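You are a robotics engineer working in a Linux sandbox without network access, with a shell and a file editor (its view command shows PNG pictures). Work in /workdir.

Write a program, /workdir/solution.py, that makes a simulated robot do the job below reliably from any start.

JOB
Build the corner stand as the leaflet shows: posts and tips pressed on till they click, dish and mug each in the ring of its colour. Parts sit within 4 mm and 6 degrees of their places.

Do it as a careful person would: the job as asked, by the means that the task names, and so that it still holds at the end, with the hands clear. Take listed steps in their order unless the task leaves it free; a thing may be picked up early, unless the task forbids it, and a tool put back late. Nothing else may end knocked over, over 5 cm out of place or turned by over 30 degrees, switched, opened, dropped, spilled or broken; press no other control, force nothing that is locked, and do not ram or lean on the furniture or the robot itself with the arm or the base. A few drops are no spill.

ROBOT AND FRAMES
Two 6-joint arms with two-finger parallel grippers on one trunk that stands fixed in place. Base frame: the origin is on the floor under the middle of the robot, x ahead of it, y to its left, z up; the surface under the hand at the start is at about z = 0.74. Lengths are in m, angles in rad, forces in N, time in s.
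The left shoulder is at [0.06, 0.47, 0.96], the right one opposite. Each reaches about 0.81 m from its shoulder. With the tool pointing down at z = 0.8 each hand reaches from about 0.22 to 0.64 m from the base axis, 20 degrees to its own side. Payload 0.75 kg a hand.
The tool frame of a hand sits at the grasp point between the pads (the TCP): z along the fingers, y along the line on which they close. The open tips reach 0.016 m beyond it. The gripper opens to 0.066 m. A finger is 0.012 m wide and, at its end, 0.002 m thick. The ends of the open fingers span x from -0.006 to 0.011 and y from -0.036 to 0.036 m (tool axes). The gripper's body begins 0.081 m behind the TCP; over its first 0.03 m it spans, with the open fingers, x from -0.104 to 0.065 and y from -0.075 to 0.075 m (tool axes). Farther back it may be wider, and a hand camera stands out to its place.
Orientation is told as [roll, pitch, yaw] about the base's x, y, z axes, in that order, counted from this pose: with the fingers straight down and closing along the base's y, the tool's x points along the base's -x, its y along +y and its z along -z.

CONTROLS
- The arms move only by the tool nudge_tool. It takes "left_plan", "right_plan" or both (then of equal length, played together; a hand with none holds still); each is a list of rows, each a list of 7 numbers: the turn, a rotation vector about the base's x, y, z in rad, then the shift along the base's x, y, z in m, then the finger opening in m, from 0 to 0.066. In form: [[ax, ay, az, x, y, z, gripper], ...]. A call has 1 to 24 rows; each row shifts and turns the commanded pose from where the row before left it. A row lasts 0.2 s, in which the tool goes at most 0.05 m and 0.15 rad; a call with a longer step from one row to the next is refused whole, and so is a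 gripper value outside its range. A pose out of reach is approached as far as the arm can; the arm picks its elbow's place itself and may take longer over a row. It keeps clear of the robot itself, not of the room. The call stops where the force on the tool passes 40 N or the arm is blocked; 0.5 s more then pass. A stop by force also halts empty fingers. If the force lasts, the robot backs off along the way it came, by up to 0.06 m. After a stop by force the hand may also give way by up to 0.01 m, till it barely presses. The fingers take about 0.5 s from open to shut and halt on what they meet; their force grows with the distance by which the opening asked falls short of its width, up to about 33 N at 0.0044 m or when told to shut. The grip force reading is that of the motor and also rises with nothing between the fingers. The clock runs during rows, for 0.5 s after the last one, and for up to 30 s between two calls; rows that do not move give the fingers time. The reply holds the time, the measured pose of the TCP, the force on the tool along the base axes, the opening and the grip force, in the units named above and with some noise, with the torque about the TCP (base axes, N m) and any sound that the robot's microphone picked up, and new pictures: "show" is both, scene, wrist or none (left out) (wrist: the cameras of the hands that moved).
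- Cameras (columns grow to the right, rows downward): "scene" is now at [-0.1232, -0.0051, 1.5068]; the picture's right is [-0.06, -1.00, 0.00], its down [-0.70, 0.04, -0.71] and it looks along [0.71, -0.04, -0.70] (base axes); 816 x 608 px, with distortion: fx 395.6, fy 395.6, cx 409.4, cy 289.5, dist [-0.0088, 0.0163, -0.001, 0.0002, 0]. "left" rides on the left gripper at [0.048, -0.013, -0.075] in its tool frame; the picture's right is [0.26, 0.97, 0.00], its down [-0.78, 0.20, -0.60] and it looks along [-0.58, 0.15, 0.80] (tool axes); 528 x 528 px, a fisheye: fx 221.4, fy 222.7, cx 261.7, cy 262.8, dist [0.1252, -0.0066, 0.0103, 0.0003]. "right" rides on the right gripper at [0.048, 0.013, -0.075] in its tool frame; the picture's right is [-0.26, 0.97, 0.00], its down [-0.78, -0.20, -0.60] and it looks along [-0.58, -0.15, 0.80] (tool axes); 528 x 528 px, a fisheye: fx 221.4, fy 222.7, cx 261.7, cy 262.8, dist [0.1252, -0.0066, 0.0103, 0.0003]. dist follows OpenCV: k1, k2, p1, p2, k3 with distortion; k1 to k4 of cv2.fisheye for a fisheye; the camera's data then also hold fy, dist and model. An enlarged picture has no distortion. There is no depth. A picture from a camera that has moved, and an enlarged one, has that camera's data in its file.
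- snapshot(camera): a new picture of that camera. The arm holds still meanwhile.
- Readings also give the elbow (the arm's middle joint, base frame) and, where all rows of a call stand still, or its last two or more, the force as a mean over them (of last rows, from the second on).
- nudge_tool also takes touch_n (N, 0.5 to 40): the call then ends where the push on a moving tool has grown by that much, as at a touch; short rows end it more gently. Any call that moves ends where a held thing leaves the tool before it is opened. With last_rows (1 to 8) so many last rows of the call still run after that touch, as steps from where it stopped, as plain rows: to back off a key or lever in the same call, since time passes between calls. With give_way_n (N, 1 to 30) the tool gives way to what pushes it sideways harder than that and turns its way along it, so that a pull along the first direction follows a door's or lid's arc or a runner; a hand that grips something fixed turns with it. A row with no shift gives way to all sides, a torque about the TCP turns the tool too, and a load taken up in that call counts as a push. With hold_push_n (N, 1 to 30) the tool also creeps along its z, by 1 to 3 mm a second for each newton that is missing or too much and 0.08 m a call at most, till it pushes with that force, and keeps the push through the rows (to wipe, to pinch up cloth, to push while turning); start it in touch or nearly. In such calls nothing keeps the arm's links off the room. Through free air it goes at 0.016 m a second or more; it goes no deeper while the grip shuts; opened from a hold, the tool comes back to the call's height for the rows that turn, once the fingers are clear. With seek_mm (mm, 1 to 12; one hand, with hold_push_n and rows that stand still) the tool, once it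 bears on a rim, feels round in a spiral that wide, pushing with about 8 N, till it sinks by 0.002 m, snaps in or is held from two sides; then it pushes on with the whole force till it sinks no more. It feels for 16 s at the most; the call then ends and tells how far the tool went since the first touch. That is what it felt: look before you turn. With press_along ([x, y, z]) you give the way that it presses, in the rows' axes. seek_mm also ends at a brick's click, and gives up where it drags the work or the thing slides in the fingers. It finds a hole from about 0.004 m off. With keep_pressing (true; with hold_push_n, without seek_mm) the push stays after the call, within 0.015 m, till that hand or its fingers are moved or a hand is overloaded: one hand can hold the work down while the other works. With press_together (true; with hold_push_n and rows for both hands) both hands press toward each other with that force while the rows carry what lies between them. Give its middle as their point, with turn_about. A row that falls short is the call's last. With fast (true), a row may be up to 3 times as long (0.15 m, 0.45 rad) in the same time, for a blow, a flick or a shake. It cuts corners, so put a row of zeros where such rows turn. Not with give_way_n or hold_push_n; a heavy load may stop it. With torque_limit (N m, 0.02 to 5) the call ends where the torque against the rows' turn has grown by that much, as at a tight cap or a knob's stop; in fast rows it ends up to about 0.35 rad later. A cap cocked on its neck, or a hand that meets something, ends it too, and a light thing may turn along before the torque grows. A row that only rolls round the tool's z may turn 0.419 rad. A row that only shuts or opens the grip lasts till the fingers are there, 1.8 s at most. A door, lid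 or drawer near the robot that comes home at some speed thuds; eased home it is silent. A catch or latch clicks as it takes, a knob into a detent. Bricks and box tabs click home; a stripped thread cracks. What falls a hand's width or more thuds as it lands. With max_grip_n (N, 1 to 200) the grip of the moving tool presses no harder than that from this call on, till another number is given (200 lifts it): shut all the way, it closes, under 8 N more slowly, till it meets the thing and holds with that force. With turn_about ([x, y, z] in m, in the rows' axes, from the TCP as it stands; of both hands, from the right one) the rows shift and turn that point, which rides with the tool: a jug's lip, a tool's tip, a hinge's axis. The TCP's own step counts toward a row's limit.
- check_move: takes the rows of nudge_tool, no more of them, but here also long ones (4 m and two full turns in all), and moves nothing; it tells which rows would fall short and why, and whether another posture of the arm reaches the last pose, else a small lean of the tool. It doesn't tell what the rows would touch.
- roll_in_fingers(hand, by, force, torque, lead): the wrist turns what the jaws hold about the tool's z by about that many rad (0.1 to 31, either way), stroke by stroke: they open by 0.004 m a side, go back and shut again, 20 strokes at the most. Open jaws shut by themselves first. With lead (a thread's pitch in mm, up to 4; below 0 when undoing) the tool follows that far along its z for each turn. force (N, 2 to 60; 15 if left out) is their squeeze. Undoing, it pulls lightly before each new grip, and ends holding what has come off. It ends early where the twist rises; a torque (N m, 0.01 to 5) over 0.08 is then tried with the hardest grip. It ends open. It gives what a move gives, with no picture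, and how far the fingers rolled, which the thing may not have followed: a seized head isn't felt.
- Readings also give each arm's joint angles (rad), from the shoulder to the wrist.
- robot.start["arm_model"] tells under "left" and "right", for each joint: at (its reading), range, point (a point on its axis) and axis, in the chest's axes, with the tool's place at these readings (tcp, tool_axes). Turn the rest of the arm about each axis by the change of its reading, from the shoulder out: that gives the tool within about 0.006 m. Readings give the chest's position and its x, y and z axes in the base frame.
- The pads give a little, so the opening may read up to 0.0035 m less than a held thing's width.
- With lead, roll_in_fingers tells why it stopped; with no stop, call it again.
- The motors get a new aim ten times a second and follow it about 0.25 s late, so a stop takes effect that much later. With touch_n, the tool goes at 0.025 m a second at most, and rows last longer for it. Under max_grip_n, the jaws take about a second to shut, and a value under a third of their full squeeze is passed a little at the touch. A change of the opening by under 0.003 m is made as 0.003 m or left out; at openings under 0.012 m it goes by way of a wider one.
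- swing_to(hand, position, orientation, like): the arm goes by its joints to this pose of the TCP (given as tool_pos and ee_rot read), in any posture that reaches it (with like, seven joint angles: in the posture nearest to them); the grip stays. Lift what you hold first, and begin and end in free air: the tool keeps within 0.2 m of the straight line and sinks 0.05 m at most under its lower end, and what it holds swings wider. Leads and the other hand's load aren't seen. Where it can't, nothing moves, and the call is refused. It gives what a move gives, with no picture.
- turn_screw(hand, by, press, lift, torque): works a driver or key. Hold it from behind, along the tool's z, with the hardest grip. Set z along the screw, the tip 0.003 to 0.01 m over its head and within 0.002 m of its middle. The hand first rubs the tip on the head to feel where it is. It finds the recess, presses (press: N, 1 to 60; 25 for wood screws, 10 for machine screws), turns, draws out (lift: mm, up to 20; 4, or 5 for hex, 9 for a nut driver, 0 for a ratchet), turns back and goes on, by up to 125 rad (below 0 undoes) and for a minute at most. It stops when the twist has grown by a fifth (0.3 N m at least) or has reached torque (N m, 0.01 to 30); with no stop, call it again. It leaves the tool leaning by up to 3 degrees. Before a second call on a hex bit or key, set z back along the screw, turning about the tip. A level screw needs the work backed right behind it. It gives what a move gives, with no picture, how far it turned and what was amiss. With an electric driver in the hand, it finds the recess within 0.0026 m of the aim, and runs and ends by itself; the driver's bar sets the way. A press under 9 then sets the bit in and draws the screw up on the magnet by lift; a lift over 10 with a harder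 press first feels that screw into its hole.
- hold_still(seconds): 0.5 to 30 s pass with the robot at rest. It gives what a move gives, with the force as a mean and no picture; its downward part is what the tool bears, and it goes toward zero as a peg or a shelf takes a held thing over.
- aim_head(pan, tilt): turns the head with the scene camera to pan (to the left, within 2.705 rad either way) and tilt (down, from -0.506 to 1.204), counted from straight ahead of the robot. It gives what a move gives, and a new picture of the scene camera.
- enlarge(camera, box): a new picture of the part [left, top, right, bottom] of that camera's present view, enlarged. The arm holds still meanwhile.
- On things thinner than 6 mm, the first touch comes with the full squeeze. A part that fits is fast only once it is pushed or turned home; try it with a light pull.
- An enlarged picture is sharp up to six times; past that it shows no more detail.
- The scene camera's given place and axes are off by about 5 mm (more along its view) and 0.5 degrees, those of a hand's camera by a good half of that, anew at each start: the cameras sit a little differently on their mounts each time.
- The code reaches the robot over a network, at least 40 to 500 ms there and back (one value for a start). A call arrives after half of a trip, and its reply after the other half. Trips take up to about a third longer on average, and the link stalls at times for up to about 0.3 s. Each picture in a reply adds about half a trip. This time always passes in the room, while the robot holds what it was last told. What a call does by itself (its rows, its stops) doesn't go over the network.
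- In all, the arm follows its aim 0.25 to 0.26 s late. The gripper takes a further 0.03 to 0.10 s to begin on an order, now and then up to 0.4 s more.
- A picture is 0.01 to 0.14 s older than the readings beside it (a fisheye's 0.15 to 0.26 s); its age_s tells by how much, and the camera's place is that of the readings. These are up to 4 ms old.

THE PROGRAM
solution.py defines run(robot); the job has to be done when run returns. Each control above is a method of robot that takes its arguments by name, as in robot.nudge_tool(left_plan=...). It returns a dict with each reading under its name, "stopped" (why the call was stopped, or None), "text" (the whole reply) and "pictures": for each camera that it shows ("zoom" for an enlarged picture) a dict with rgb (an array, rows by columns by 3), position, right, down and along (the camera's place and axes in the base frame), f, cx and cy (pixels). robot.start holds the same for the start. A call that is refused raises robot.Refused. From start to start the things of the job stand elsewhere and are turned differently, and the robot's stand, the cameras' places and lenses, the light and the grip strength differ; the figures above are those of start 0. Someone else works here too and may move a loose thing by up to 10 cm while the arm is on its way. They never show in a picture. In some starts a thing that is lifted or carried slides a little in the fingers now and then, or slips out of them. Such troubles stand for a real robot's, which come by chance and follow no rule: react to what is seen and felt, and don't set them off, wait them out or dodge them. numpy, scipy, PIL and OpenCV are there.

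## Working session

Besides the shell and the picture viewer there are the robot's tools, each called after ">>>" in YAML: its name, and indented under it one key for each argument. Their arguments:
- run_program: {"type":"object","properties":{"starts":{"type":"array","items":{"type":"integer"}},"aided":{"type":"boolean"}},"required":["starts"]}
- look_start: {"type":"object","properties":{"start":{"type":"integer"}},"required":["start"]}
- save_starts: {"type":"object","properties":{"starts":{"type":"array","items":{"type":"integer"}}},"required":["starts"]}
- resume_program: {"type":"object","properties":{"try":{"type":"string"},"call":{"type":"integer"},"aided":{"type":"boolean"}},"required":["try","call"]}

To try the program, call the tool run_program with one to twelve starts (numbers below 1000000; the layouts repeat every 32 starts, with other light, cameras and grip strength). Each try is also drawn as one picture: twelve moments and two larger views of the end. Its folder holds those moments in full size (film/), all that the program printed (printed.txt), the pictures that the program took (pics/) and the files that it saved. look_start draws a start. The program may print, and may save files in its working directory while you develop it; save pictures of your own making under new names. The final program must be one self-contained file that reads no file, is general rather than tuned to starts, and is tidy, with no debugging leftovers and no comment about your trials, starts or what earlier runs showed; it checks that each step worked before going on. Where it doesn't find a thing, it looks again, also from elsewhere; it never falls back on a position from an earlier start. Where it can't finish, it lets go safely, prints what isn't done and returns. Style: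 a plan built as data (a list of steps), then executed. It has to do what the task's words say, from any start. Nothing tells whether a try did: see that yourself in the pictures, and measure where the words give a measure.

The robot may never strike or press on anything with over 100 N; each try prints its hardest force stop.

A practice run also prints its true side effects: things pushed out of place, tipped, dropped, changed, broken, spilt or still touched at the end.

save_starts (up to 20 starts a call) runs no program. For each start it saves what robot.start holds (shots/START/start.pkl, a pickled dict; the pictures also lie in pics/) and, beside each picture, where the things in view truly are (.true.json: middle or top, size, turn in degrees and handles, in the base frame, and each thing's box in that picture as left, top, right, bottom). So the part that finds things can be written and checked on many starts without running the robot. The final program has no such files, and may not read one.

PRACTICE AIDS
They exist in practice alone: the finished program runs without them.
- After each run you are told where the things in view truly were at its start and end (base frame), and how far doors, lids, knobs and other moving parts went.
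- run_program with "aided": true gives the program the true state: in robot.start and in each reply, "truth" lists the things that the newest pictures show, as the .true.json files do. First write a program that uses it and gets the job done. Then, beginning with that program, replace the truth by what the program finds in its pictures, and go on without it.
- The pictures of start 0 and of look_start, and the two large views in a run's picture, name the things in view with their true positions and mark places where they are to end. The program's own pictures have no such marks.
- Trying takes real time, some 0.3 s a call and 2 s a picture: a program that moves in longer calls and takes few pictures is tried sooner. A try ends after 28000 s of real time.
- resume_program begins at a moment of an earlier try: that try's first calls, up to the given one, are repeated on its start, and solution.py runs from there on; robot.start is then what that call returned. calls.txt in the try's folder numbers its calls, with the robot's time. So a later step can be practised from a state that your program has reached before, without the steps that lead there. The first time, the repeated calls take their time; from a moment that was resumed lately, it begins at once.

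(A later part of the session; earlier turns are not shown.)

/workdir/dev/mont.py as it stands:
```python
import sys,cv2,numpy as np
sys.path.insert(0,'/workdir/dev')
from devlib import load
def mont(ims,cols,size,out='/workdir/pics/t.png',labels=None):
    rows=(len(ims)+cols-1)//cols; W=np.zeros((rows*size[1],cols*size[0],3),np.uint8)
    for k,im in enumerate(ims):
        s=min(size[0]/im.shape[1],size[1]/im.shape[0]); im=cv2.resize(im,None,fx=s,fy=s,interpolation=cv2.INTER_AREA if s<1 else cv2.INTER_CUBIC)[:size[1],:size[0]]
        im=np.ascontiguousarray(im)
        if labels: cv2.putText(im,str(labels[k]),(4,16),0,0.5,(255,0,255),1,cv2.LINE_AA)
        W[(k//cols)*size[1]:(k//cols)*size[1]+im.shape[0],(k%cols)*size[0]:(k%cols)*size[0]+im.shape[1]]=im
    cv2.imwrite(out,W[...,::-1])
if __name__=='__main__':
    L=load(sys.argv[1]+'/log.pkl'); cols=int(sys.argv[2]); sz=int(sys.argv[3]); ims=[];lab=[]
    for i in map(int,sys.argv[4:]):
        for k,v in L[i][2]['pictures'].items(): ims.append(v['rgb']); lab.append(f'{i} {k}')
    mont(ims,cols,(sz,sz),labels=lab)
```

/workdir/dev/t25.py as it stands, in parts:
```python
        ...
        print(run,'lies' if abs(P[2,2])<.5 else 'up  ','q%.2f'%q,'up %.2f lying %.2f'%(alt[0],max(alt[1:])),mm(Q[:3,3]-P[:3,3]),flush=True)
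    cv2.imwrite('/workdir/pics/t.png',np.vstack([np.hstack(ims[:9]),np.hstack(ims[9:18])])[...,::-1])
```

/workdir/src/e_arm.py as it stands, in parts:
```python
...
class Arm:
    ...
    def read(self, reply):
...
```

View /workdir/runs/039_start1019/film.png

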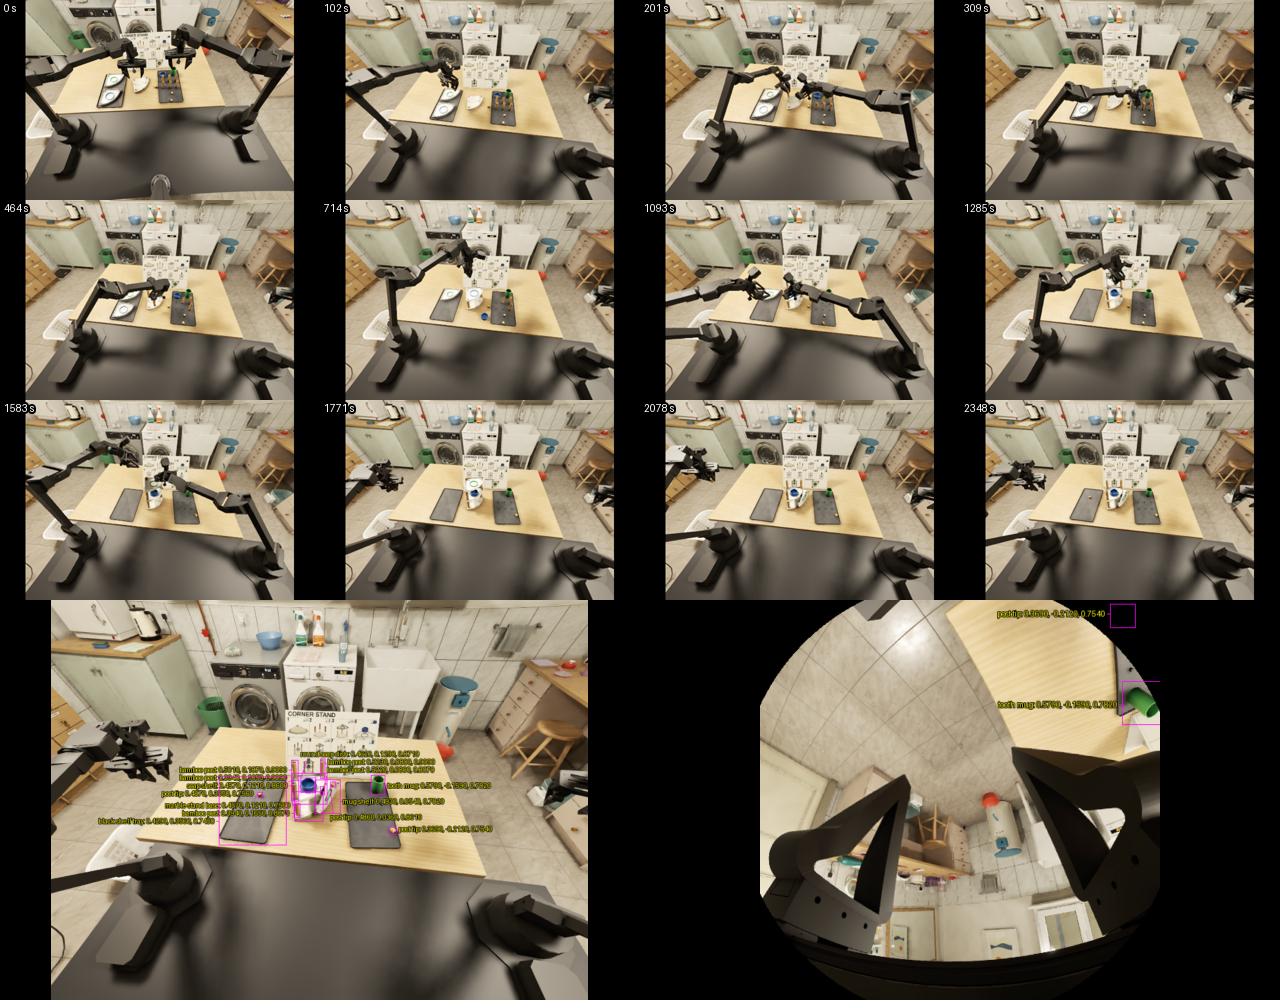

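```bash
cd /workdir; ls runs/039_start1019; ls runs/039_start1019/pics | wc -l; ls runs/039_start1019/pics | head -12; head -20 runs/039_start1019/calls.txt | cut -c1-200; cat runs/039_start1019/printed.txt | head -5; du -sh runs; df -h /workdir | tail -1
```

```text
calls.txt
film
film.png
pics
printed.txt
solution.py
722
000_left.json
000_left.png
000_right.json
000_right.png
000_scene.json
000_scene.png
007_scene.json
007_scene.png
008_left.json
008_left.png
009_right.json
009_right.png
1 5.7 s nudge_tool
2 8.4 s nudge_tool
3 14.3 s nudge_tool
4 16.8 s nudge_tool
5 18.4 s aim_head
6 19.0 s snapshot
7 20.0 s snapshot
8 20.9 s snapshot
9 21.5 s enlarge
10 22.1 s enlarge
11 22.8 s enlarge
12 23.4 s enlarge
13 54.0 s enlarge
14 54.6 s enlarge
15 55.2 s enlarge
16 65.4 s snapshot
17 65.9 s enlarge
18 66.6 s enlarge
19 67.3 s enlarge
20 67.9 s enlarge
Trouble: the fingers did not close on the post
Trouble: the left arm stopped: stopped in row 3 (left hand): the force on the tool passed its limit at 42 N (the readings are from after the stop); the commanded pose is now the measured one
Trouble: the left arm stopped: stopped in row 1 (left hand): the force on the tool passed its limit at 40 N (the readings are from after the stop); the commanded pose is now the measured one
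Trouble: the fingers did not close on the tip
Trouble: the tip is another way round
21G	runs
/dev/vda        252G   23G   59G  28% /
```

```bash
cd /workdir/runs/039_start1019; grep -v "nudge_tool$\|snapshot$\|enlarge$" calls.txt | head; ls pics | grep png | awk -F_ '{printf "%s ", $0}' | tr ' ' '\n' | tail -190 | tr '\n' ' '; cat pics/900_*.json 2>/dev/null| head -30; python3 - <<'EOF'
import json,glob
f=sorted(glob.glob('pics/*_left.json'))[-30]; print(f,open(f).read()[:800])
EOF
```

```text
5 18.4 s aim_head
382_left.png 383_zoom.png 387_left.png 388_zoom.png 396_left.png 397_zoom.png 402_left.png 403_zoom.png 406_left.png 409_left.png 423_right.png 425_left.png 426_zoom.png 427_zoom.png 430_left.png 431_zoom.png 432_zoom.png 436_left.png 437_zoom.png 438_zoom.png 447_left.png 448_zoom.png 449_zoom.png 465_right.png 468_right.png 477_left.png 479_right.png 480_zoom.png 481_zoom.png 485_right.png 486_zoom.png 487_zoom.png 490_right.png 491_zoom.png 492_zoom.png 498_right.png 499_zoom.png 500_zoom.png 518_left.png 519_zoom.png 534_left.png 535_zoom.png 542_right.png 545_right.png 556_left.png 558_right.png 559_zoom.png 560_zoom.png 563_right.png 564_zoom.png 565_zoom.png 568_right.png 569_zoom.png 570_zoom.png 580_right.png 581_zoom.png 582_zoom.png 601_left.png 602_zoom.png 618_left.png 619_zoom.png 623_left.png 626_left.png 639_scene.png 640_zoom.png 641_zoom.png 642_zoom.png 643_zoom.png 644_zoom.png 645_zoom.png 649_left.png 652_left.png 665_left.png 666_zoom.png 670_left.png 671_zoom.png 674_left.png 675_zoom.png 680_left.png 681_zoom.png 686_left.png 687_zoom.png 690_left.png 693_left.png 705_scene.png 706_zoom.png 707_zoom.png 708_zoom.png 709_zoom.png 710_zoom.png 711_zoom.png 715_left.png 718_left.png 733_right.png 735_left.png 736_zoom.png 737_zoom.png 740_left.png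 741_zoom.png 742_zoom.png 745_left.png 746_zoom.png 747_zoom.png 755_left.png 756_zoom.png 757_zoom.png 761_left.png 762_zoom.png 763_zoom.png 771_left.png 772_zoom.png 787_left.png 788_zoom.png 794_right.png 795_zoom.png 798_right.png 799_zoom.png 813_left.png 815_right.png 816_zoom.png 817_zoom.png 821_right.png 822_zoom.png 823_zoom.png 826_right.png 827_zoom.png 828_zoom.png 839_right.png 840_zoom.png 841_zoom.png 845_right.png 846_zoom.png 847_zoom.png 851_right.png 852_zoom.png 853_zoom.png 857_right.png 858_zoom.png 859_zoom.png 863_right.png 864_zoom.png 865_zoom.png 868_right.png 869_zoom.png 870_zoom.png 873_right.png 874_zoom.png 875_zoom.png 883_scene.png 884_zoom.png 885_zoom.png 886_zoom.png 887_zoom.png 891_right.png 892_zoom.png 895_right.png 896_zoom.png 909_left.png 910_zoom.png 913_left.png 914_zoom.png 928_scene.png 929_zoom.png 930_zoom.png 931_zoom.png 932_zoom.png 938_right.png 942_left.png 943_zoom.png 948_scene.png 949_zoom.png 950_zoom.png 951_zoom.png 952_zoom.png 958_right.png 962_left.png 963_zoom.png 966_left.png 967_zoom.png 972_scene.png 973_zoom.png 974_zoom.png 975_zoom.png 976_zoom.png 980_left.png 981_zoom.png 984_left.png 985_zoom.png 993_left.png 996_left.png pics/623_left.json {"position": [0.4683, 0.4065, 0.9182], "right": [-0.2608, 0.9649, -0.03], "down": [0.7138, 0.2137, 0.6669], "along": [0.65, 0.1526, -0.7445], "f": 221.4, "cx": 261.7, "cy": 262.8, "fy": 222.7, "dist": [0.1252, -0.0066, 0.0103, 0.0003], "model": "fisheye", "age_s": 0.206}
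```

```bash
cd /workdir; cat > dev/pm.py <<'EOF'
"""pm.py RUN cols height idx.. : montage of a run's own pictures -> pics/t.png"""
import sys,glob,cv2,numpy as np
run,cols,h=sys.argv[1],int(sys.argv[2]),int(sys.argv[3]); ims=[]
for i in sys.argv[4:]:
    f=[g for g in glob.glob('/workdir/runs/%s*/pics/*.png'%run) if int(g.split('/')[-1].split('_')[0])==int(i)][0]
    im=cv2.imread(f); s=h/max(im.shape[:2]); im=cv2.resize(im,None,fx=s,fy=s,interpolation=cv2.INTER_AREA)
    c=np.zeros((h,h,3),np.uint8); c[:im.shape[0],:im.shape[1]]=im[:h,:h]
    cv2.putText(c,f.split('/')[-1][:-4],(4,16),0,0.55,(0,0,255),2); ims.append(c)
while len(ims)%cols: ims.append(np.zeros_like(ims[0]))
cv2.imwrite('/workdir/pics/t.png',np.vstack([np.hstack(ims[i:i+cols]) for i in range(0,len(ims),cols)]))
EOF
python3 dev/pm.py 039_start1019 4 400 623 626 639 649 690 693 705 715 718 735 787 788; sed -n '620,640p;686,705p' runs/039_start1019/calls.txt | tr '\n' ';'
```

```text
620 1288.4 s nudge_tool;621 1289.6 s nudge_tool;622 1290.0 s snapshot;623 1290.8 s enlarge;624 1293.7 s nudge_tool;625 1294.8 s nudge_tool;626 1295.2 s snapshot;627 1296.0 s enlarge;628 1298.9 s nudge_tool;629 1300.8 s nudge_tool;630 1302.3 s nudge_tool;631 1303.4 s nudge_tool;632 1303.8 s snapshot;633 1304.6 s enlarge;634 1307.8 s nudge_tool;635 1309.1 s nudge_tool;636 1311.2 s nudge_tool;637 1312.3 s nudge_tool;638 1312.8 s snapshot;639 1313.5 s enlarge;640 1321.1 s nudge_tool;686 1433.8 s snapshot;687 1434.7 s enlarge;688 1435.3 s enlarge;689 1438.9 s nudge_tool;690 1440.0 s nudge_tool;691 1440.4 s snapshot;692 1441.4 s enlarge;693 1441.9 s enlarge;694 1445.2 s nudge_tool;695 1446.3 s nudge_tool;696 1446.8 s snapshot;697 1447.6 s enlarge;698 1448.2 s enlarge;699 1451.3 s nudge_tool;700 1453.1 s nudge_tool;701 1454.6 s nudge_tool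;702 1456.1 s nudge_tool;703 1457.6 s nudge_tool;704 1459.1 s nudge_tool;705 1460.3 s nudge_tool;
```

View /workdir/pics/t.png

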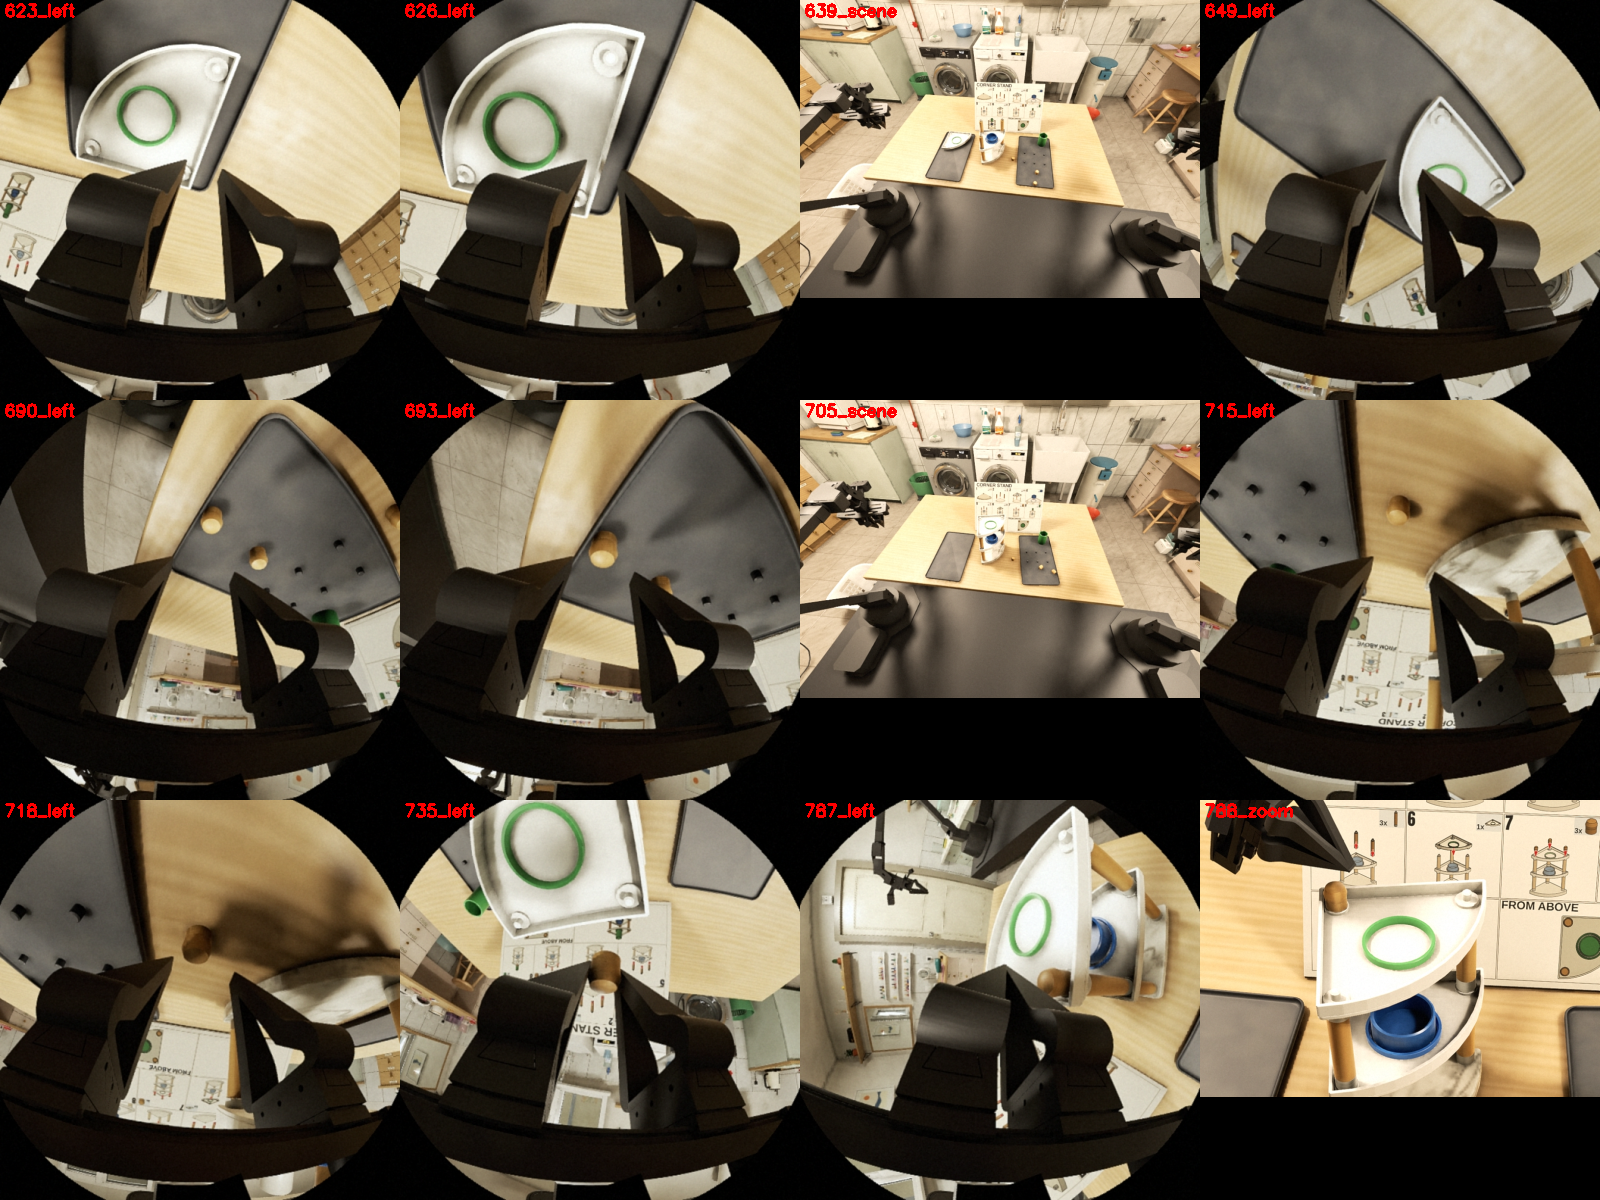

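```bash
cd /workdir; python3 dev/pm.py 039_start1019 5 380 816 827 840 841 853 859 865 869 870 874 875 885 892 896 910 914 930 943 950 963
```

```text
(no output)
```

View /workdir/pics/t.png

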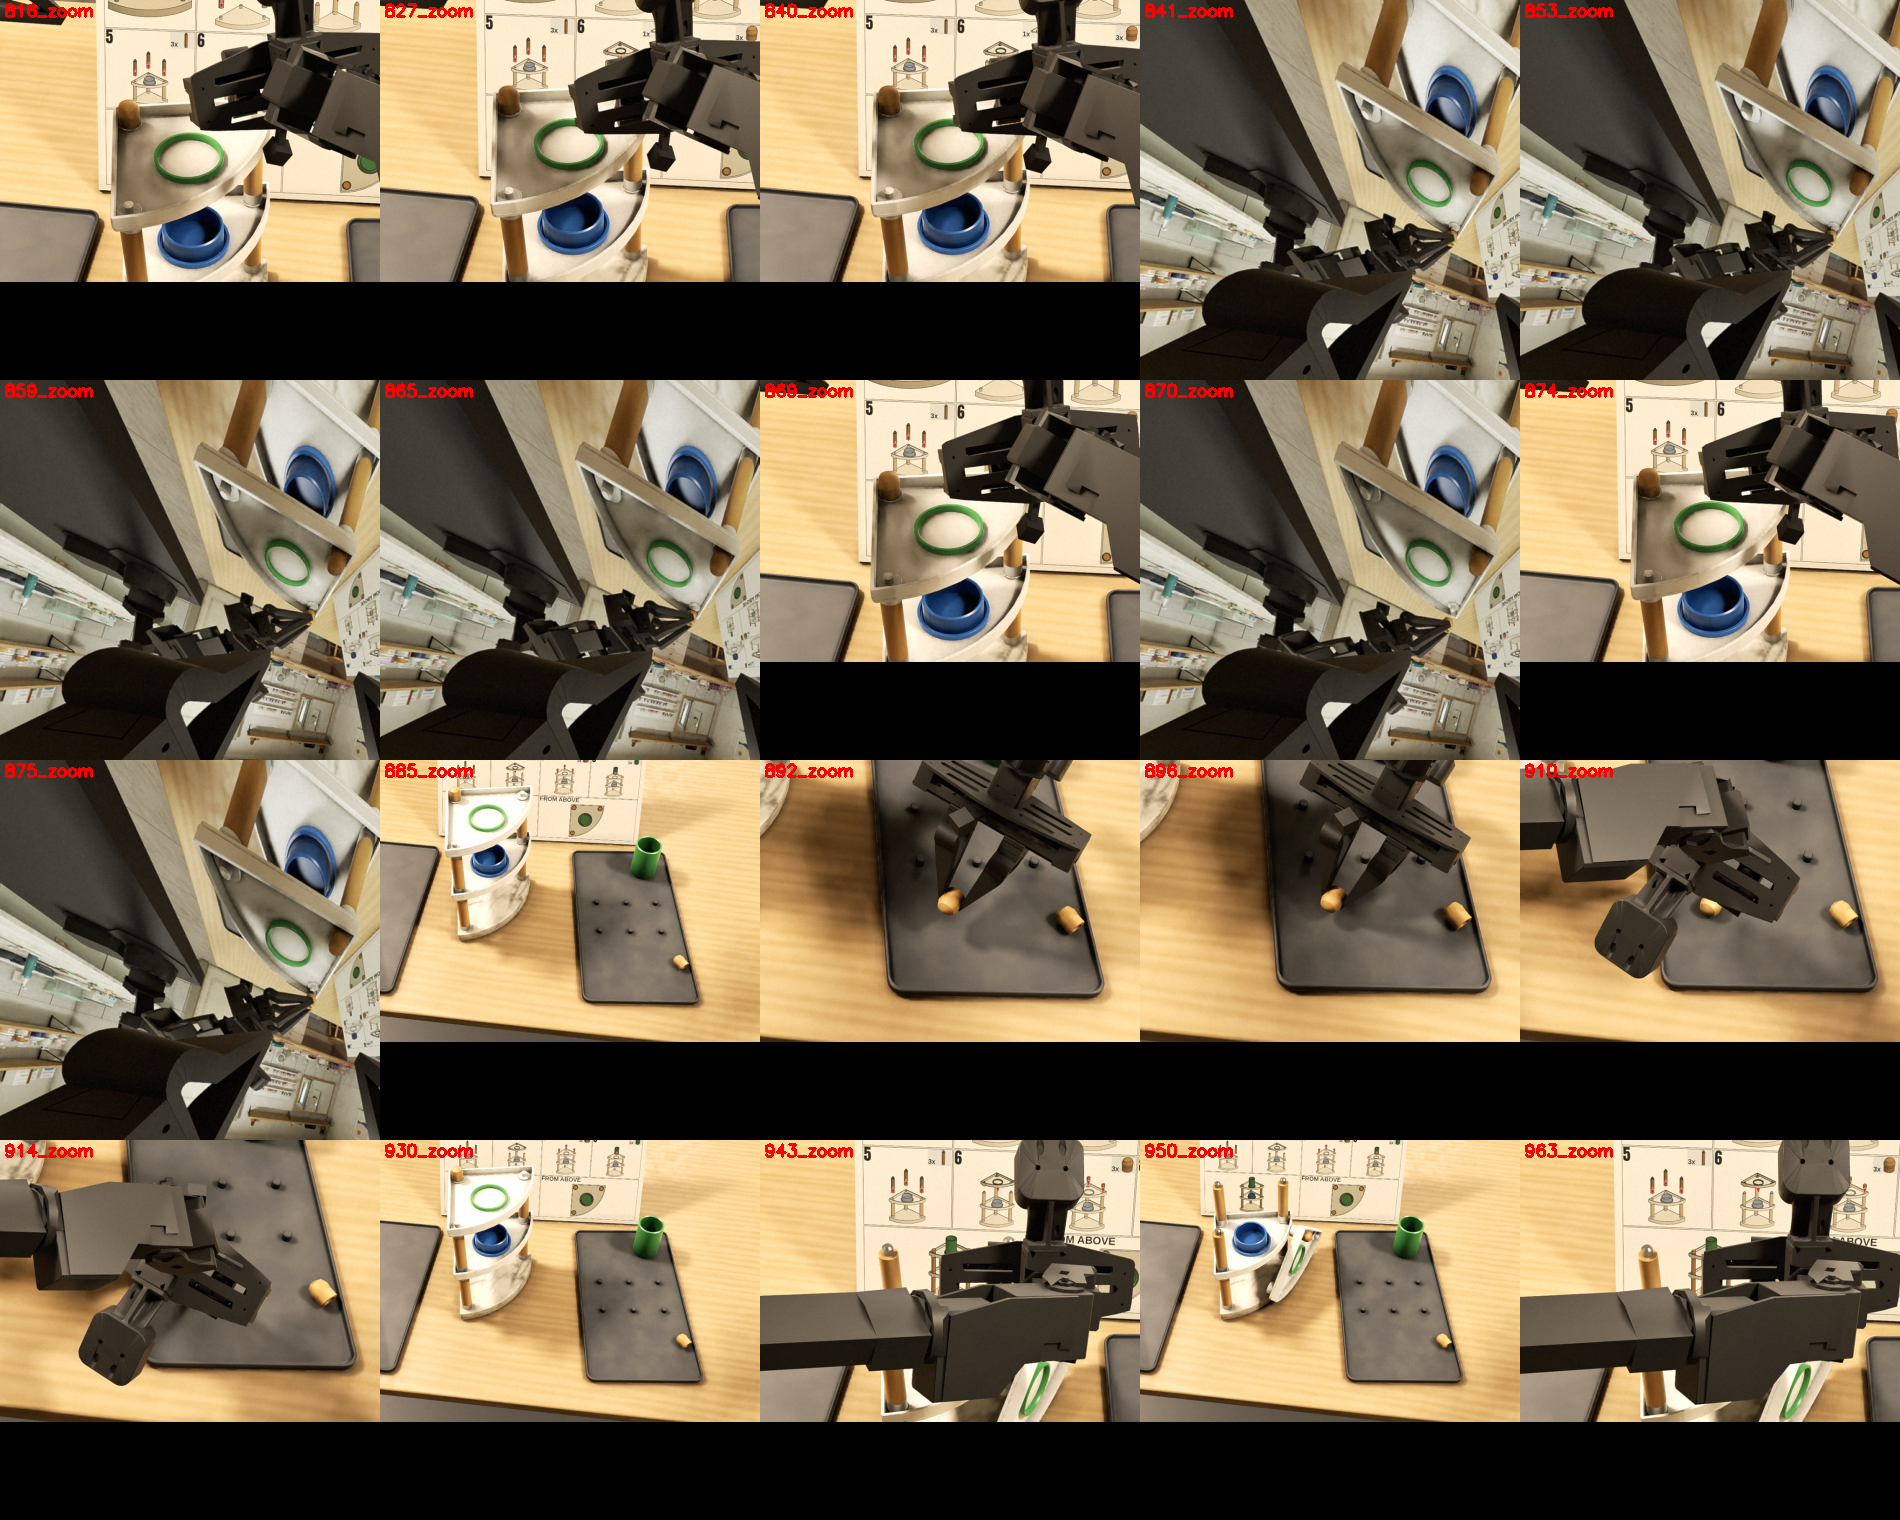

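```bash
cd /workdir; sed -n 1,75p dev/core.py | cut -c1-220; grep -h "^ *[0-9]* *[0-9]* camera" runs/03[5-8]_*/dev.log | awk '{print $4,$5,$6,$7,$8,$9,$10,$11,$12,$13}' | head -64 | column -c 200
```

```text
import glob,pickle,json,os,sys
sys.path.insert(0,'/workdir/dev')
_S=os.environ.get('SRC','src')
for _f in sorted(_S+'/'+f for f in os.listdir('/workdir/'+_S) if f.endswith('.py')):
    exec(compile(open('/workdir/'+_f).read(),_f,'exec'))
from devlib import load, Rec
def LOG(*a): pass
def support(e,tol=1.5): return int((e.found&(abs(e.errors())<tol)).sum())
Edges.support=support
from mont import mont
np.set_printoptions(precision=4, suppress=True, linewidth=170)
def flat_pose(x,y,z,yaw=0.): return pose((x,y,z))@about(Z,yaw)
def mm(t): return (np.array(t)*[1e3,1e3,1e3,57.3,57.3,57.3][:len(t)]).round(1)
def truth_things(ts):
    out=[Thing('table',flat_pose(0,0,0.74))]
    for t in ts:
        n=t['name']; c=np.array(t['centre']); z=c[2]-t['size'][2]/2; yaw=np.radians(t['yaw']-90)
        k={'marble stand base':'base','bamboo post':'post','post tip':'tip','round soap dish':'dish','tooth mug':'mug','black shelf tray':'tray','black post tray':'tray'}.get(n,'tray' if 'tray' in n else n)
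        if 'leaflet' in n: out.append(Thing('leaflet',flat_pose(c[0],c[1],0.74,np.radians(t['yaw']+90))@pose((-0.0965,0,0)))); continue
        if k not in SHAPES: continue
        if t['tilt']==0: z=t['foot_top_z'][0]
        P=flat_pose(c[0],c[1],z,yaw)
        if k in('base','soap shelf','mug shelf'): P=P@pose((-0.07,-0.07,0))
        if t['tilt']>80 and k=='tip': P=flat_pose(c[0],c[1],0.74,np.pi/2)@lying('tip',1)[0]
        out.append(Thing(k,P))
    return out
def draw(view,edges,scale=1):
    im=view.rgb.astype(np.uint8).copy(); im=cv2.resize(im,None,fx=scale,fy=scale,interpolation=cv2.INTER_CUBIC) if scale!=1 else im
    for e in edges:
        if e.view is not view or not len(e.local): continue
        px=view.project(apply(e.thing.pose,e.local)); ok=e.found&(abs(e.errors())<1.5)
        for p,o in zip(px,ok):
            q=((p+0.5)*scale-0.5)*16
            cv2.circle(im,(int(q[0]),int(q[1])),18,(0,255,255) if o else (255,0,0),-1,cv2.LINE_AA,4)
    return im
def shapes_for(g):
    keep=dict(G); G.update(g); S=make_shapes(); G.update(keep); return S
def calibrate(groups, keys, rounds=6, G=None):
    """groups: list of (views, things, subjects, priors)"""
    from scipy.spatial import cKDTree
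    G=dict(G or globals()['G'])
    def setshapes(G):
        S=shapes_for(G)
        for _,things,_,_ in groups:
            for t in things:
                if t.kind in S: t.reshape(S[t.kind])
        return S
    for rd in range(rounds):
        setshapes(G); reach=[8,6,4,3,3,3,3,3,3,3][rd]
        H=np.eye(len(keys))/0.003**2; g=np.zeros(len(keys)); tot=[0,0,0]
        SS=[shapes_for({**G,k:G[k]+2e-5}) for k in keys]
        for views,things,subjects,priors in groups:
            fit(views,things,subjects,priors,(reach,reach)); free=list(priors); E=all_edges(views,things,subjects)
            for e in E: e.search(reach)
            Js=[];Jg=[];w=[];er=[]
            for e in E:
                eye=apply(inv(e.thing.pose),e.view.eye); sp=max(5/e.view.scale_at(e.thing.centre),0.0006)
                base=e.view.project(apply(e.thing.pose,e.local)); cols=[]
                for S in SS:
                    P=np.vstack([p for s in S[e.thing.kind] for p,_ in s.edges(eye,sp)])
                    d,i=cKDTree(P).query(e.local); c=((e.view.project(apply(e.thing.pose,P[i]))-base)*e.normals).sum(1)/2e-5
                    cols.append(np.where(d<1e-4,c,0))
                Jg.append(np.array(cols).T); Js.append(e.slopes(free)); r=e.errors(); er.append(r); w.append(e.found/(1+(r/(0.4*reach))**2)**2)
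                tot[0]+=len(r); tot[1]+=e.support(); tot[2]+=(np.minimum(abs(r),1.5)*e.found).sum()
            Js,Jg,w,er=np.vstack(Js),np.vstack(Jg),np.concatenate(w),np.concatenate(er)
            A=Js.T@(w[:,None]*Js)+block_diag(*[inv(priors[b]) for b in free]); B=Js.T@(w[:,None]*Jg); Ai=inv(A)
            H+=Jg.T@(w[:,None]*Jg)-B.T@Ai@B; g+=Jg.T@(w*er)-B.T@Ai@(Js.T@(w*er))
        st=np.linalg.solve(H,g)
        for k,s in zip(keys,st): G[k]+=s
        print(rd,tot[0],tot[1],'mean err %.3f'%(tot[2]/tot[0]))
    setshapes(G)
    print(' '.join('%s=%.2f(%.2f)'%(k,G[k]*1e3,s*1e3) for k,s in zip(keys,np.sqrt(np.diag(inv(H))))))
    return G
def upgrade(b):
    b.scene.__dict__.setdefault('witness',None); b.scene.__dict__.setdefault('floors',[('table','tray'),FLAT])bash: column: command not found
```

```bash
cd /workdir; grep -l "out of reach" runs/*/dev.log runs/*/printed.txt 2>/dev/null; cat dev/devlib.py | sed -n '/class Rec/,/^class [A-QS-Z]/p' | head -50
```

```text
runs/024_start31/dev.log
runs/029_start31/dev.log
runs/032_start31/dev.log
runs/033_start19/dev.log
runs/033_start25/dev.log
runs/034_start30/dev.log
runs/035_start24/dev.log
runs/024_start31/printed.txt
runs/029_start31/printed.txt
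runs/032_start31/printed.txt
runs/033_start19/printed.txt
runs/033_start25/printed.txt
runs/034_start30/printed.txt
runs/035_start24/printed.txt
runs/039_start1019/printed.txt
class Rec:
    """wraps the robot and logs calls + replies (pictures as png bytes)"""
    def __init__(s, robot, name='log.pkl'):
        s._r=robot; s.start=robot.start; s.Refused=robot.Refused; s._f=open(name,'wb'); s.n=0
        s._put('start',{},robot.start)
    def _put(s,name,kw,r):
        import cv2
        r=dict(r); r['pictures']={k:{**v,'rgb':cv2.imencode('.jpg',v['rgb'],[1,97])[1]} for k,v in r.get('pictures',{}).items()}
        pickle.dump((name,kw,r),s._f); s._f.flush()
    def __getattr__(s,name):
        def call(**kw):
            r=getattr(s._r,name)(**kw); s.n+=1; s._put(name,kw,r); return r
        return call
def load(path):
    import cv2
    out=[]
    with open(path,'rb') as f:
        while True:
            try: n,kw,r=pickle.load(f)
            except EOFError: break
            for v in r['pictures'].values(): v['rgb']=cv2.imdecode(v['rgb'],1)
            out.append((n,kw,r))
    return out
def corners(t):
    c=np.array(t['centre']); s=np.array(t['size'])/2
    g=np.array([[a,b,d] for a in(-1,1) for b in(-1,1) for d in(-1,1)])*s
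    return c+g@rz(np.radians(t['yaw'])).T
def box_pnp(cam, things, shape):
    from scipy.optimize import least_squares
    ts=[t for t in things if 'box' in t and t['tilt']==0 and 'tray' not in t['name'] and min(t['box'][:2])>0 and t['box'][2]<shape[1]-1 and t['box'][3]<shape[0]-1]
    if len(ts)<3: return None
    C=np.array([corners(t) for t in ts]); B=np.array([t['box'] for t in ts],float)
    def res(x):
        uv=cam.moved(x[:3],x[3:]).proj(C)
        return (np.concatenate([uv.min(1),uv.max(1)],1)-B).ravel()
    o=least_squares(res,np.zeros(6),loss='soft_l1',x_scale=0.01)
    return o.x, np.sqrt(np.mean(o.fun**2)), len(ts), o.fun.reshape(-1,4).mean(0)
class RawArm:
    def __init__(s, robot, hand):
        s.robot, s.h = robot, hand; s.r = robot.start; s.p, s.R = pose(s.r, hand); s.g = s.r[hand+'_finger_gap']; s.g=min(s.g,0.066)
        s.qc = ik(hand, s.p, s.R, joints(s.r, hand))
    def to(s, p, R, g=None, n=None, step=0.04, still=0, **kw):
        if g is not None: s.g = g
        d = np.array(p)-s.p; w = lg(R@s.R.T)
        n = n or max(1,int(np.ceil(max(np.linalg.norm(d)/step, np.linalg.norm(w)/0.13))))
        rows=[[*map(float,w/n),*map(float,d/n),float(s.g)]]*n+[[0,0,0,0,0,0,float(s.g)]]*still
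        for i in range(0,len(rows),24):
            s.r = s.robot.nudge_tool(**{s.h+'_plan':rows[i:i+24]}, **kw)
        s.p, s.R = np.array(p,float), R; s.qc = ik(s.h, s.p, s.R, joints(s.r, s.h))
        return s.r
```

```bash
cd /workdir; grep -h -B4 -A6 "out of reach" runs/024_start31/dev.log runs/032_start31/dev.log runs/033_start19/dev.log runs/033_start25/dev.log runs/035_start24/dev.log | cut -c1-190; grep -h " camera [lr]" runs/03[5-8]_*/dev.log | cut -c17- | paste - - | head -30
```

```text
416  964 recheck post q0.32 share0.94
416  966 ROUTE post on the x left cost 2.4 lean 0.80 w18 [0.238 0.314 0.751] [ 0.25 -1.    2.55 -1.24  0.67  0.01]
421  976 ways 0.3853548505580369 0.39215938586226934
421  976   look#55 q [0.76 0.38] hand [-7.5  2.5 -0.1  0.5  0.5  0.1]  part [-4.  -3.5 -3.5] err [-161.1  211.3  -60.2] tilt 0
422  977 PRINT Trouble: the left arm stopped: left hand out of reach, approached as far as the arm can
430  989 recheck post q0.42 share0.99
430  989 recheck tip q0.36 share0.97
430  992 ROUTE post on the x left cost 6.6 lean 1.20 w18 [0.235 0.321 0.749] [-0.09 -1.18  2.56 -1.13  0.34 -0.43]
434 1001 ways 0.3769889068192546 0.36813124773243194
434 1002   look#56 q [0.81 0.38] hand [ 1.4  1.7 -0.9  0.5  0.1  0. ]  part [ 0.8 -3.3 -2.9] err [-161.4  216.2  -61.8] tilt 0
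435 1004 PRINT Trouble: the left arm stopped: left hand out of reach, approached as far as the arm can
443 1014 recheck post q0.41 share0.99
443 1014 recheck tip q0.20 share0.98
443 1019 PRINT Trouble: no arm can take a post to its seat
449 1028 recheck post q0.44 share0.99
449 1033 PRINT Trouble: no arm can take a post to its seat
455 1043 recheck post q0.42 share0.99
455 1044 ROUTE post on the x left cost 7.7 lean 1.20 w18 [0.235 0.324 0.747] [-0.14 -1.21  2.58 -1.09  0.32  2.6 ]
460 1056 ways 0.380440831257198 0.3907570508714934
460 1056   look#57 q [0.7  0.38] hand [-1.7  1.7 -0.7  0.2 -0.3  0.2]  part [ 2.2 -0.9 -2.5] err [-160.3  219.2  -61.7] tilt 0
461 1058 PRINT Trouble: the left arm stopped: left hand out of reach, approached as far as the arm can
469 1071 recheck post q0.42 share0.99
469 1071 recheck tip q0.25 share0.97
469 1077 PRINT Trouble: no arm can take a post to its seat
475 1087 recheck post q0.40 share0.99
481 1092 PRINT Not done: post on the soap shelf, mug shelf on the soap shelf, tip on the mug shelf, tip on the mug shelf, tip on the mug shelf, mug on the mug shelf
481 1092 end
--
577 1488   down [-0.1 -0.2  0.2 -0.2  0.9  0.8]
577 1488 ROUTE tip on the x right cost 4.2 lean 0.67 w20 [ 0.322 -0.22   0.755] [ 1.2  -0.83  1.93 -0.97  0.81 -0.68]
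582 1500 ways [0.68 0.42 0.24 0.22 0.44 0.38 0.57 0.58 0.58 0.21 0.32 0.17 0.26 0.33]
582 1501   look#82 q [0.94 0.68] hand [ 0.3 -0.7  0.  -0.  -0.4 -0.1]  part [-0.2 -2.6 -0. ] err [ 2.1 -0.8  0.5] tilt 84
583 1503 PRINT Trouble: the right arm stopped: right hand out of reach, approached as far as the arm can
593 1519 ROUTE tip on the x right cost 5.2 lean 0.67 w20 [ 0.321 -0.225  0.755] [ 1.2  -0.84  1.95 -0.98  0.8  -0.66]
598 1532 ways [0.75 0.48 0.36 0.22 0.42 0.32 0.67 0.66 0.66 0.32 0.22 0.09 0.32 0.36]
598 1532   look#83 q [0.95 0.75] hand [-0.3 -1.5 -0.5 -0.  -0.3 -0.2]  part [-0.4  0.8 -0. ] err [ 1.9 -0.3  0.5] tilt 84
599 1534 PRINT Trouble: the right arm stopped: right hand out of reach, approached as far as the arm can
608 1548 ROUTE tip on the x right cost 6.0 lean 0.67 w20 [ 0.321 -0.225  0.755] [ 1.2  -0.84  1.95 -0.99  0.8  -0.67]
613 1559 ways [0.79 0.48 0.4  0.25 0.4  0.23 0.66 0.69 0.71 0.29 0.23 0.15 0.23 0.4 ]
613 1560   look#84 q [0.95 0.78] hand [-0.3 -1.6 -0.3 -0.1 -0.4 -0.2]  part [-0.7  0.6  0. ] err [ 1.9 -0.7  0.5] tilt 84
614 1561 PRINT Trouble: the right arm stopped: right hand out of reach, approached as far as the arm can
623 1576 ROUTE tip on the x right cost 6.6 lean 0.77 w20 [ 0.321 -0.225  0.755] [ 1.24 -0.79  1.93 -1.04  0.89 -0.58]
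625 1584 PRINT Trouble: the right arm stopped: right hand out of reach, approached as far as the arm can
634 1598 ROUTE tip on the x right cost 7.0 lean 0.67 w20 [ 0.321 -0.225  0.755] [ 1.19 -0.85  1.95 -0.98  0.81  2.46]
640 1610 ways [0.85 0.55 0.42 0.12 0.21 0.15 0.42 0.76 0.74 0.22 0.25 0.15 0.4  0.41]
640 1611   look#85 q [0.9  0.86] hand [-0.8 -1.1 -2.1 -0.1 -0.9 -0.2]  part [-0.6  2.2  0. ] err [1.6 0.4 0.5] tilt 84
644 1616 ways [0.78 0.31 0.34 0.33 0.29 0.21 0.31 0.68 0.69 0.16 0.2  0.11 0.22 0.35]
644 1617   look#86 q [0.86 0.78] hand [-0.4 -0.3 -0.1  0.1  0.1 -0.1]  part [-1.   0.6 -0. ] err [0.5 0.7 0.5] tilt 84
647 1620   grasp miss [-0.3  0.1 -0.5 -0.6 -1.  -0. ]
--
241  670 ways [0.79 0.69 0.22 0.27 0.36 0.35 0.32 0.19 0.27 0.33 0.47 0.5  0.44 0.23]
241  671   look#35 q [0.93 0.81] hand [ 0.6  2.1  0.8 -0.  -0.2  0.1]  part [-0.6  0.5 -0. ] err [-1.8  1.5  0. ] tilt 0
244  675 ways [0.91 0.81 0.37 0.39 0.38 0.37 0.39 0.33 0.33 0.28 0.36 0.44 0.44 0.25]
244  675   look#36 q [0.95 0.91] hand [ 0.  -0.2 -0.4  0.1  0.1 -0. ]  part [ 0.4 -0.5 -0. ] err [-1.5  1.1 -0. ] tilt 0
245  677 PRINT Trouble: the left arm stopped: left hand out of reach, approached as far as the arm can
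255  693 ROUTE tip on the x left cost 1.3 lean 0.10 w20 [ 0.3   -0.012  0.745] [-1.14 -0.56  1.1   0.06  0.89 -0.01]
259  704 ways [0.88 0.78 0.25 0.31 0.16 0.34 0.36 0.38 0.3  0.12 0.33 0.43 0.23 0.24]
259  704   look#37 q [0.93 0.89] hand [ 0.1 -0.1 -0.1  0.1 -0.1  0.1]  part [-0.4  0.  -0. ] err [-1.9  0.  -0. ] tilt 0
262  708 ways [0.93 0.83 0.29 0.26 0.16 0.29 0.29 0.36 0.26 0.14 0.42 0.26 0.29 0.29]
262  708   look#38 q [0.94 0.93] hand [-0.1 -0.  -0.4 -0.1  0.1 -0.1]  part [-0.1  0.   0. ] err [-2.   0.4 -0. ] tilt 0
269  716   grasp miss [ 0.2  0.9 -2.7  0.1 -0.   0.4]
--
240  573 ways [0.79 0.69 0.37 0.31 0.3  0.23 0.13 0.2  0.3  0.33 0.32 0.26 0.28 0.37]
240  573   look#35 q [0.98 0.8 ] hand [-0.1 -0.2 -0.1 -0.4 -0.   0.1]  part [ 0.2  0.1 -0. ] err [ 0.5 -1.7  0. ] tilt 0
243  578 ways [0.81 0.72 0.4  0.28 0.26 0.24 0.3  0.3  0.28 0.31 0.3  0.29 0.29 0.33]
243  578   look#36 q [0.8  0.81] hand [ 0.  -0.6 -0.6 -0.1 -0.   0.1]  part [-0.6 -0.3 -0. ] err [-0. -2.  0.] tilt 0
246  581 PRINT Trouble: the left arm stopped: left hand out of reach, approached as far as the arm can
256  598 ROUTE tip on the x left cost 1.5 lean 0.30 w20 [ 0.287 -0.065  0.745] [-1.16 -0.57  1.14 -0.1   0.65  0.31]
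260  610 ways [0.85 0.74 0.24 0.23 0.23 0.26 0.36 0.36 0.25 0.31 0.3  0.19 0.29 0.28]
260  610   look#37 q [0.87 0.84] hand [-0.4  0.6 -0.5  0.1 -0.2  0.1]  part [-0.3  0.1  0. ] err [-0.1 -1.4  0. ] tilt 0
263  615 ways [0.92 0.81 0.18 0.19 0.17 0.29 0.29 0.16 0.12 0.23 0.23 0.33 0.39 0.28]
263  615   look#38 q [0.91 0.91] hand [ 0.1 -0.  -0.1 -0.   0.1 -0. ]  part [0.  0.4 0. ] err [-0.1 -0.9  0. ] tilt 0
267  620   grasp miss [ 0.8 -0.3 -0.6  0.2  0.1  0.1]
--
479 1314 ways [0.82 0.82 0.36 0.45 0.27 0.25 0.41 0.38 0.35 0.43 0.35 0.33 0.28 0.27 0.5 ]
479 1316   look#71 q [0.79 0.79] hand [-1.3 -1.7  0.   0.  -0.3  0.3]  part [-2. -0. -0.] err [ 0.  -2.8  0. ] tilt 0
482 1324 ways [0.76 0.75 0.52 0.46 0.28 0.43 0.32 0.09 0.46 0.49 0.33 0.3  0.27 0.27 0.3 ]
482 1325   look#72 q [0.79 0.77] hand [ 0.5 -1.1  0.5 -0.2  0.2  0.2]  part [ 0.2 -0.3  0. ] err [ 0.6 -3.2  0. ] tilt 0
486 1331 PRINT Trouble: the left arm stopped: left hand out of reach, approached as far as the arm can
496 1355 ROUTE tip on the x left cost 2.5 lean 0.70 w20 [ 0.334 -0.021  0.745] [-1.3  -0.43  1.02  0.85  1.   -1.81]
500 1370 ways [0.86 0.85 0.45 0.47 0.28 0.4  0.25 0.26 0.52 0.47 0.24 0.35 0.37 0.25 0.46]
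500 1372   look#73 q [0.85 0.87] hand [-0.4 -1.4 -0.5  0.2 -0.3  0.2]  part [-0.6 -0.9 -0. ] err [-0.2 -2.8  0. ] tilt 0
503 1377 ways [0.87 0.87 0.52 0.51 0.27 0.21 0.14 0.38 0.54 0.43 0.25 0.3  0.28 0.35 0.35]
503 1377   look#74 q [0.79 0.87] hand [ 0.2 -0.7  0.4 -0.   0.1  0.2]  part [-0.1 -0.1 -0. ] err [ 0.1 -2.5  0. ] tilt 0
509 1385   grasp miss [-0.6 -0.4 -0.6  0.1  0.2 -0.2]
left [ 0.6  0.4 -1.5 -0.1 -0.   0.1] q0.94	right [ 0.8 -1.8  0.2  0.1 -0.  -0.1] q0.93
left [-3.2 -2.4  0.2  0.1 -0.  -0.2] q0.93	right [ 1.3  2.6 -1.1 -0.1 -0.   0.1] q0.94
left [-2.  -1.1  3.2  0.   0.  -0. ] q0.96	right [ 0.3 -2.3  0.6  0.  -0.  -0. ] q0.98
left [ 3.3  0.2 -2.   0.   0.  -0. ] q0.82	right [-1.4  1.3 -1.6 -0.  -0.  -0. ] q0.94
left [-0.8  2.5  1.4  0.  -0.  -0.1] q0.90	right [-3.  -0.1  2.  -0.  -0.   0. ] q0.82
left [-2.   2.2  0.4  0.  -0.  -0.1] q0.95	right [-0.7 -2.3  3.2  0.  -0.   0. ] q0.91
left [-0.1  0.2 -1.8 -0.  -0.   0. ] q0.95	right [-0.1  2.6  0.5 -0.1  0.   0. ] q0.91
left [ 3.7 -0.8 -1.2 -0.   0.   0. ] q0.93	right [ 3.6  0.4  0.3 -0.   0.   0. ] q0.96
left [ 0.9  0.3  1.3  0.1 -0.  -0.2] q0.94	right [ 3.   0.3 -0.9  0.1  0.  -0.1] q0.91
left [-0.   2.1 -1.4  0.  -0.  -0.1] q0.93	right [ 0.3  1.6 -2.3 -0.  -0.  -0. ] q0.86
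left [-3.2 -2.4  0.2  0.1 -0.  -0.2] q0.93	right [ 1.3  2.6 -1.1 -0.1 -0.   0.1] q0.94
left [ 3.3  0.3 -2.   0.   0.  -0. ] q0.82	right [-1.4  1.3 -1.7 -0.  -0.  -0. ] q0.94
left [-2.   2.2  0.4  0.  -0.  -0.1] q0.95	right [-0.7 -2.3  3.2  0.  -0.   0. ] q0.91
left [-0.7 -0.7 -0.8  0.1 -0.  -0.2] q0.93	right [ 2.5  1.3 -1.4 -0.   0.  -0. ] q0.98
left [-0.1  0.2 -1.8 -0.  -0.   0. ] q0.95	right [-0.1  2.6  0.5 -0.1  0.   0. ] q0.91
left [ 0.4  2.4  0.5  0.1  0.  -0.2] q0.91	right [-0.8  1.9  0.4 -0.1  0.   0.1] q0.94
left [-0.   2.1 -1.4  0.  -0.  -0.1] q0.93	right [ 0.3  1.6 -2.3 -0.  -0.  -0. ] q0.86
left [-3.2 -2.4  0.2  0.1 -0.  -0.2] q0.93	right [ 1.3  2.6 -1.1 -0.1 -0.   0.1] q0.94
left [-1.9 -1.9  3.4  0.  -0.   0. ] q0.93	right [-0.6  2.7 -2.5 -0.  -0.  -0. ] q0.90
left [-2.3 -0.4 -1.2  0.1 -0.  -0.1] q0.97	right [ 0.9  1.9 -2.3 -0.  -0.  -0. ] q0.78
left [-0.   2.1 -1.4  0.  -0.  -0.1] q0.93	right [ 0.3  1.6 -2.3 -0.  -0.  -0. ] q0.87
left [ 4.4  1.8 -1.4  0.1  0.  -0.2] q0.91	right [ 1.1  1.3  0.3 -0.  -0.   0. ] q0.87
left [-3.2 -2.4  0.2  0.1 -0.  -0.2] q0.93	right [ 1.3  2.6 -1.1 -0.1 -0.   0.1] q0.94
left [ 0.1  3.7  0.3 -0.1  0.   0. ] q0.95	right [-1.1 -0.6  1.1  0.1 -0.1 -0.1] q0.94
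left [ 1.6  1.8 -2.4 -0.  -0.  -0.1] q0.96	right [ 3.8  3.5  0.5 -0.   0.   0. ] q0.93
left [ 1.6  1.2 -1.1  0.1  0.  -0.1] q0.93	right [-1.7  0.1 -0.5 -0.1 -0.1  0.1] q0.93
```

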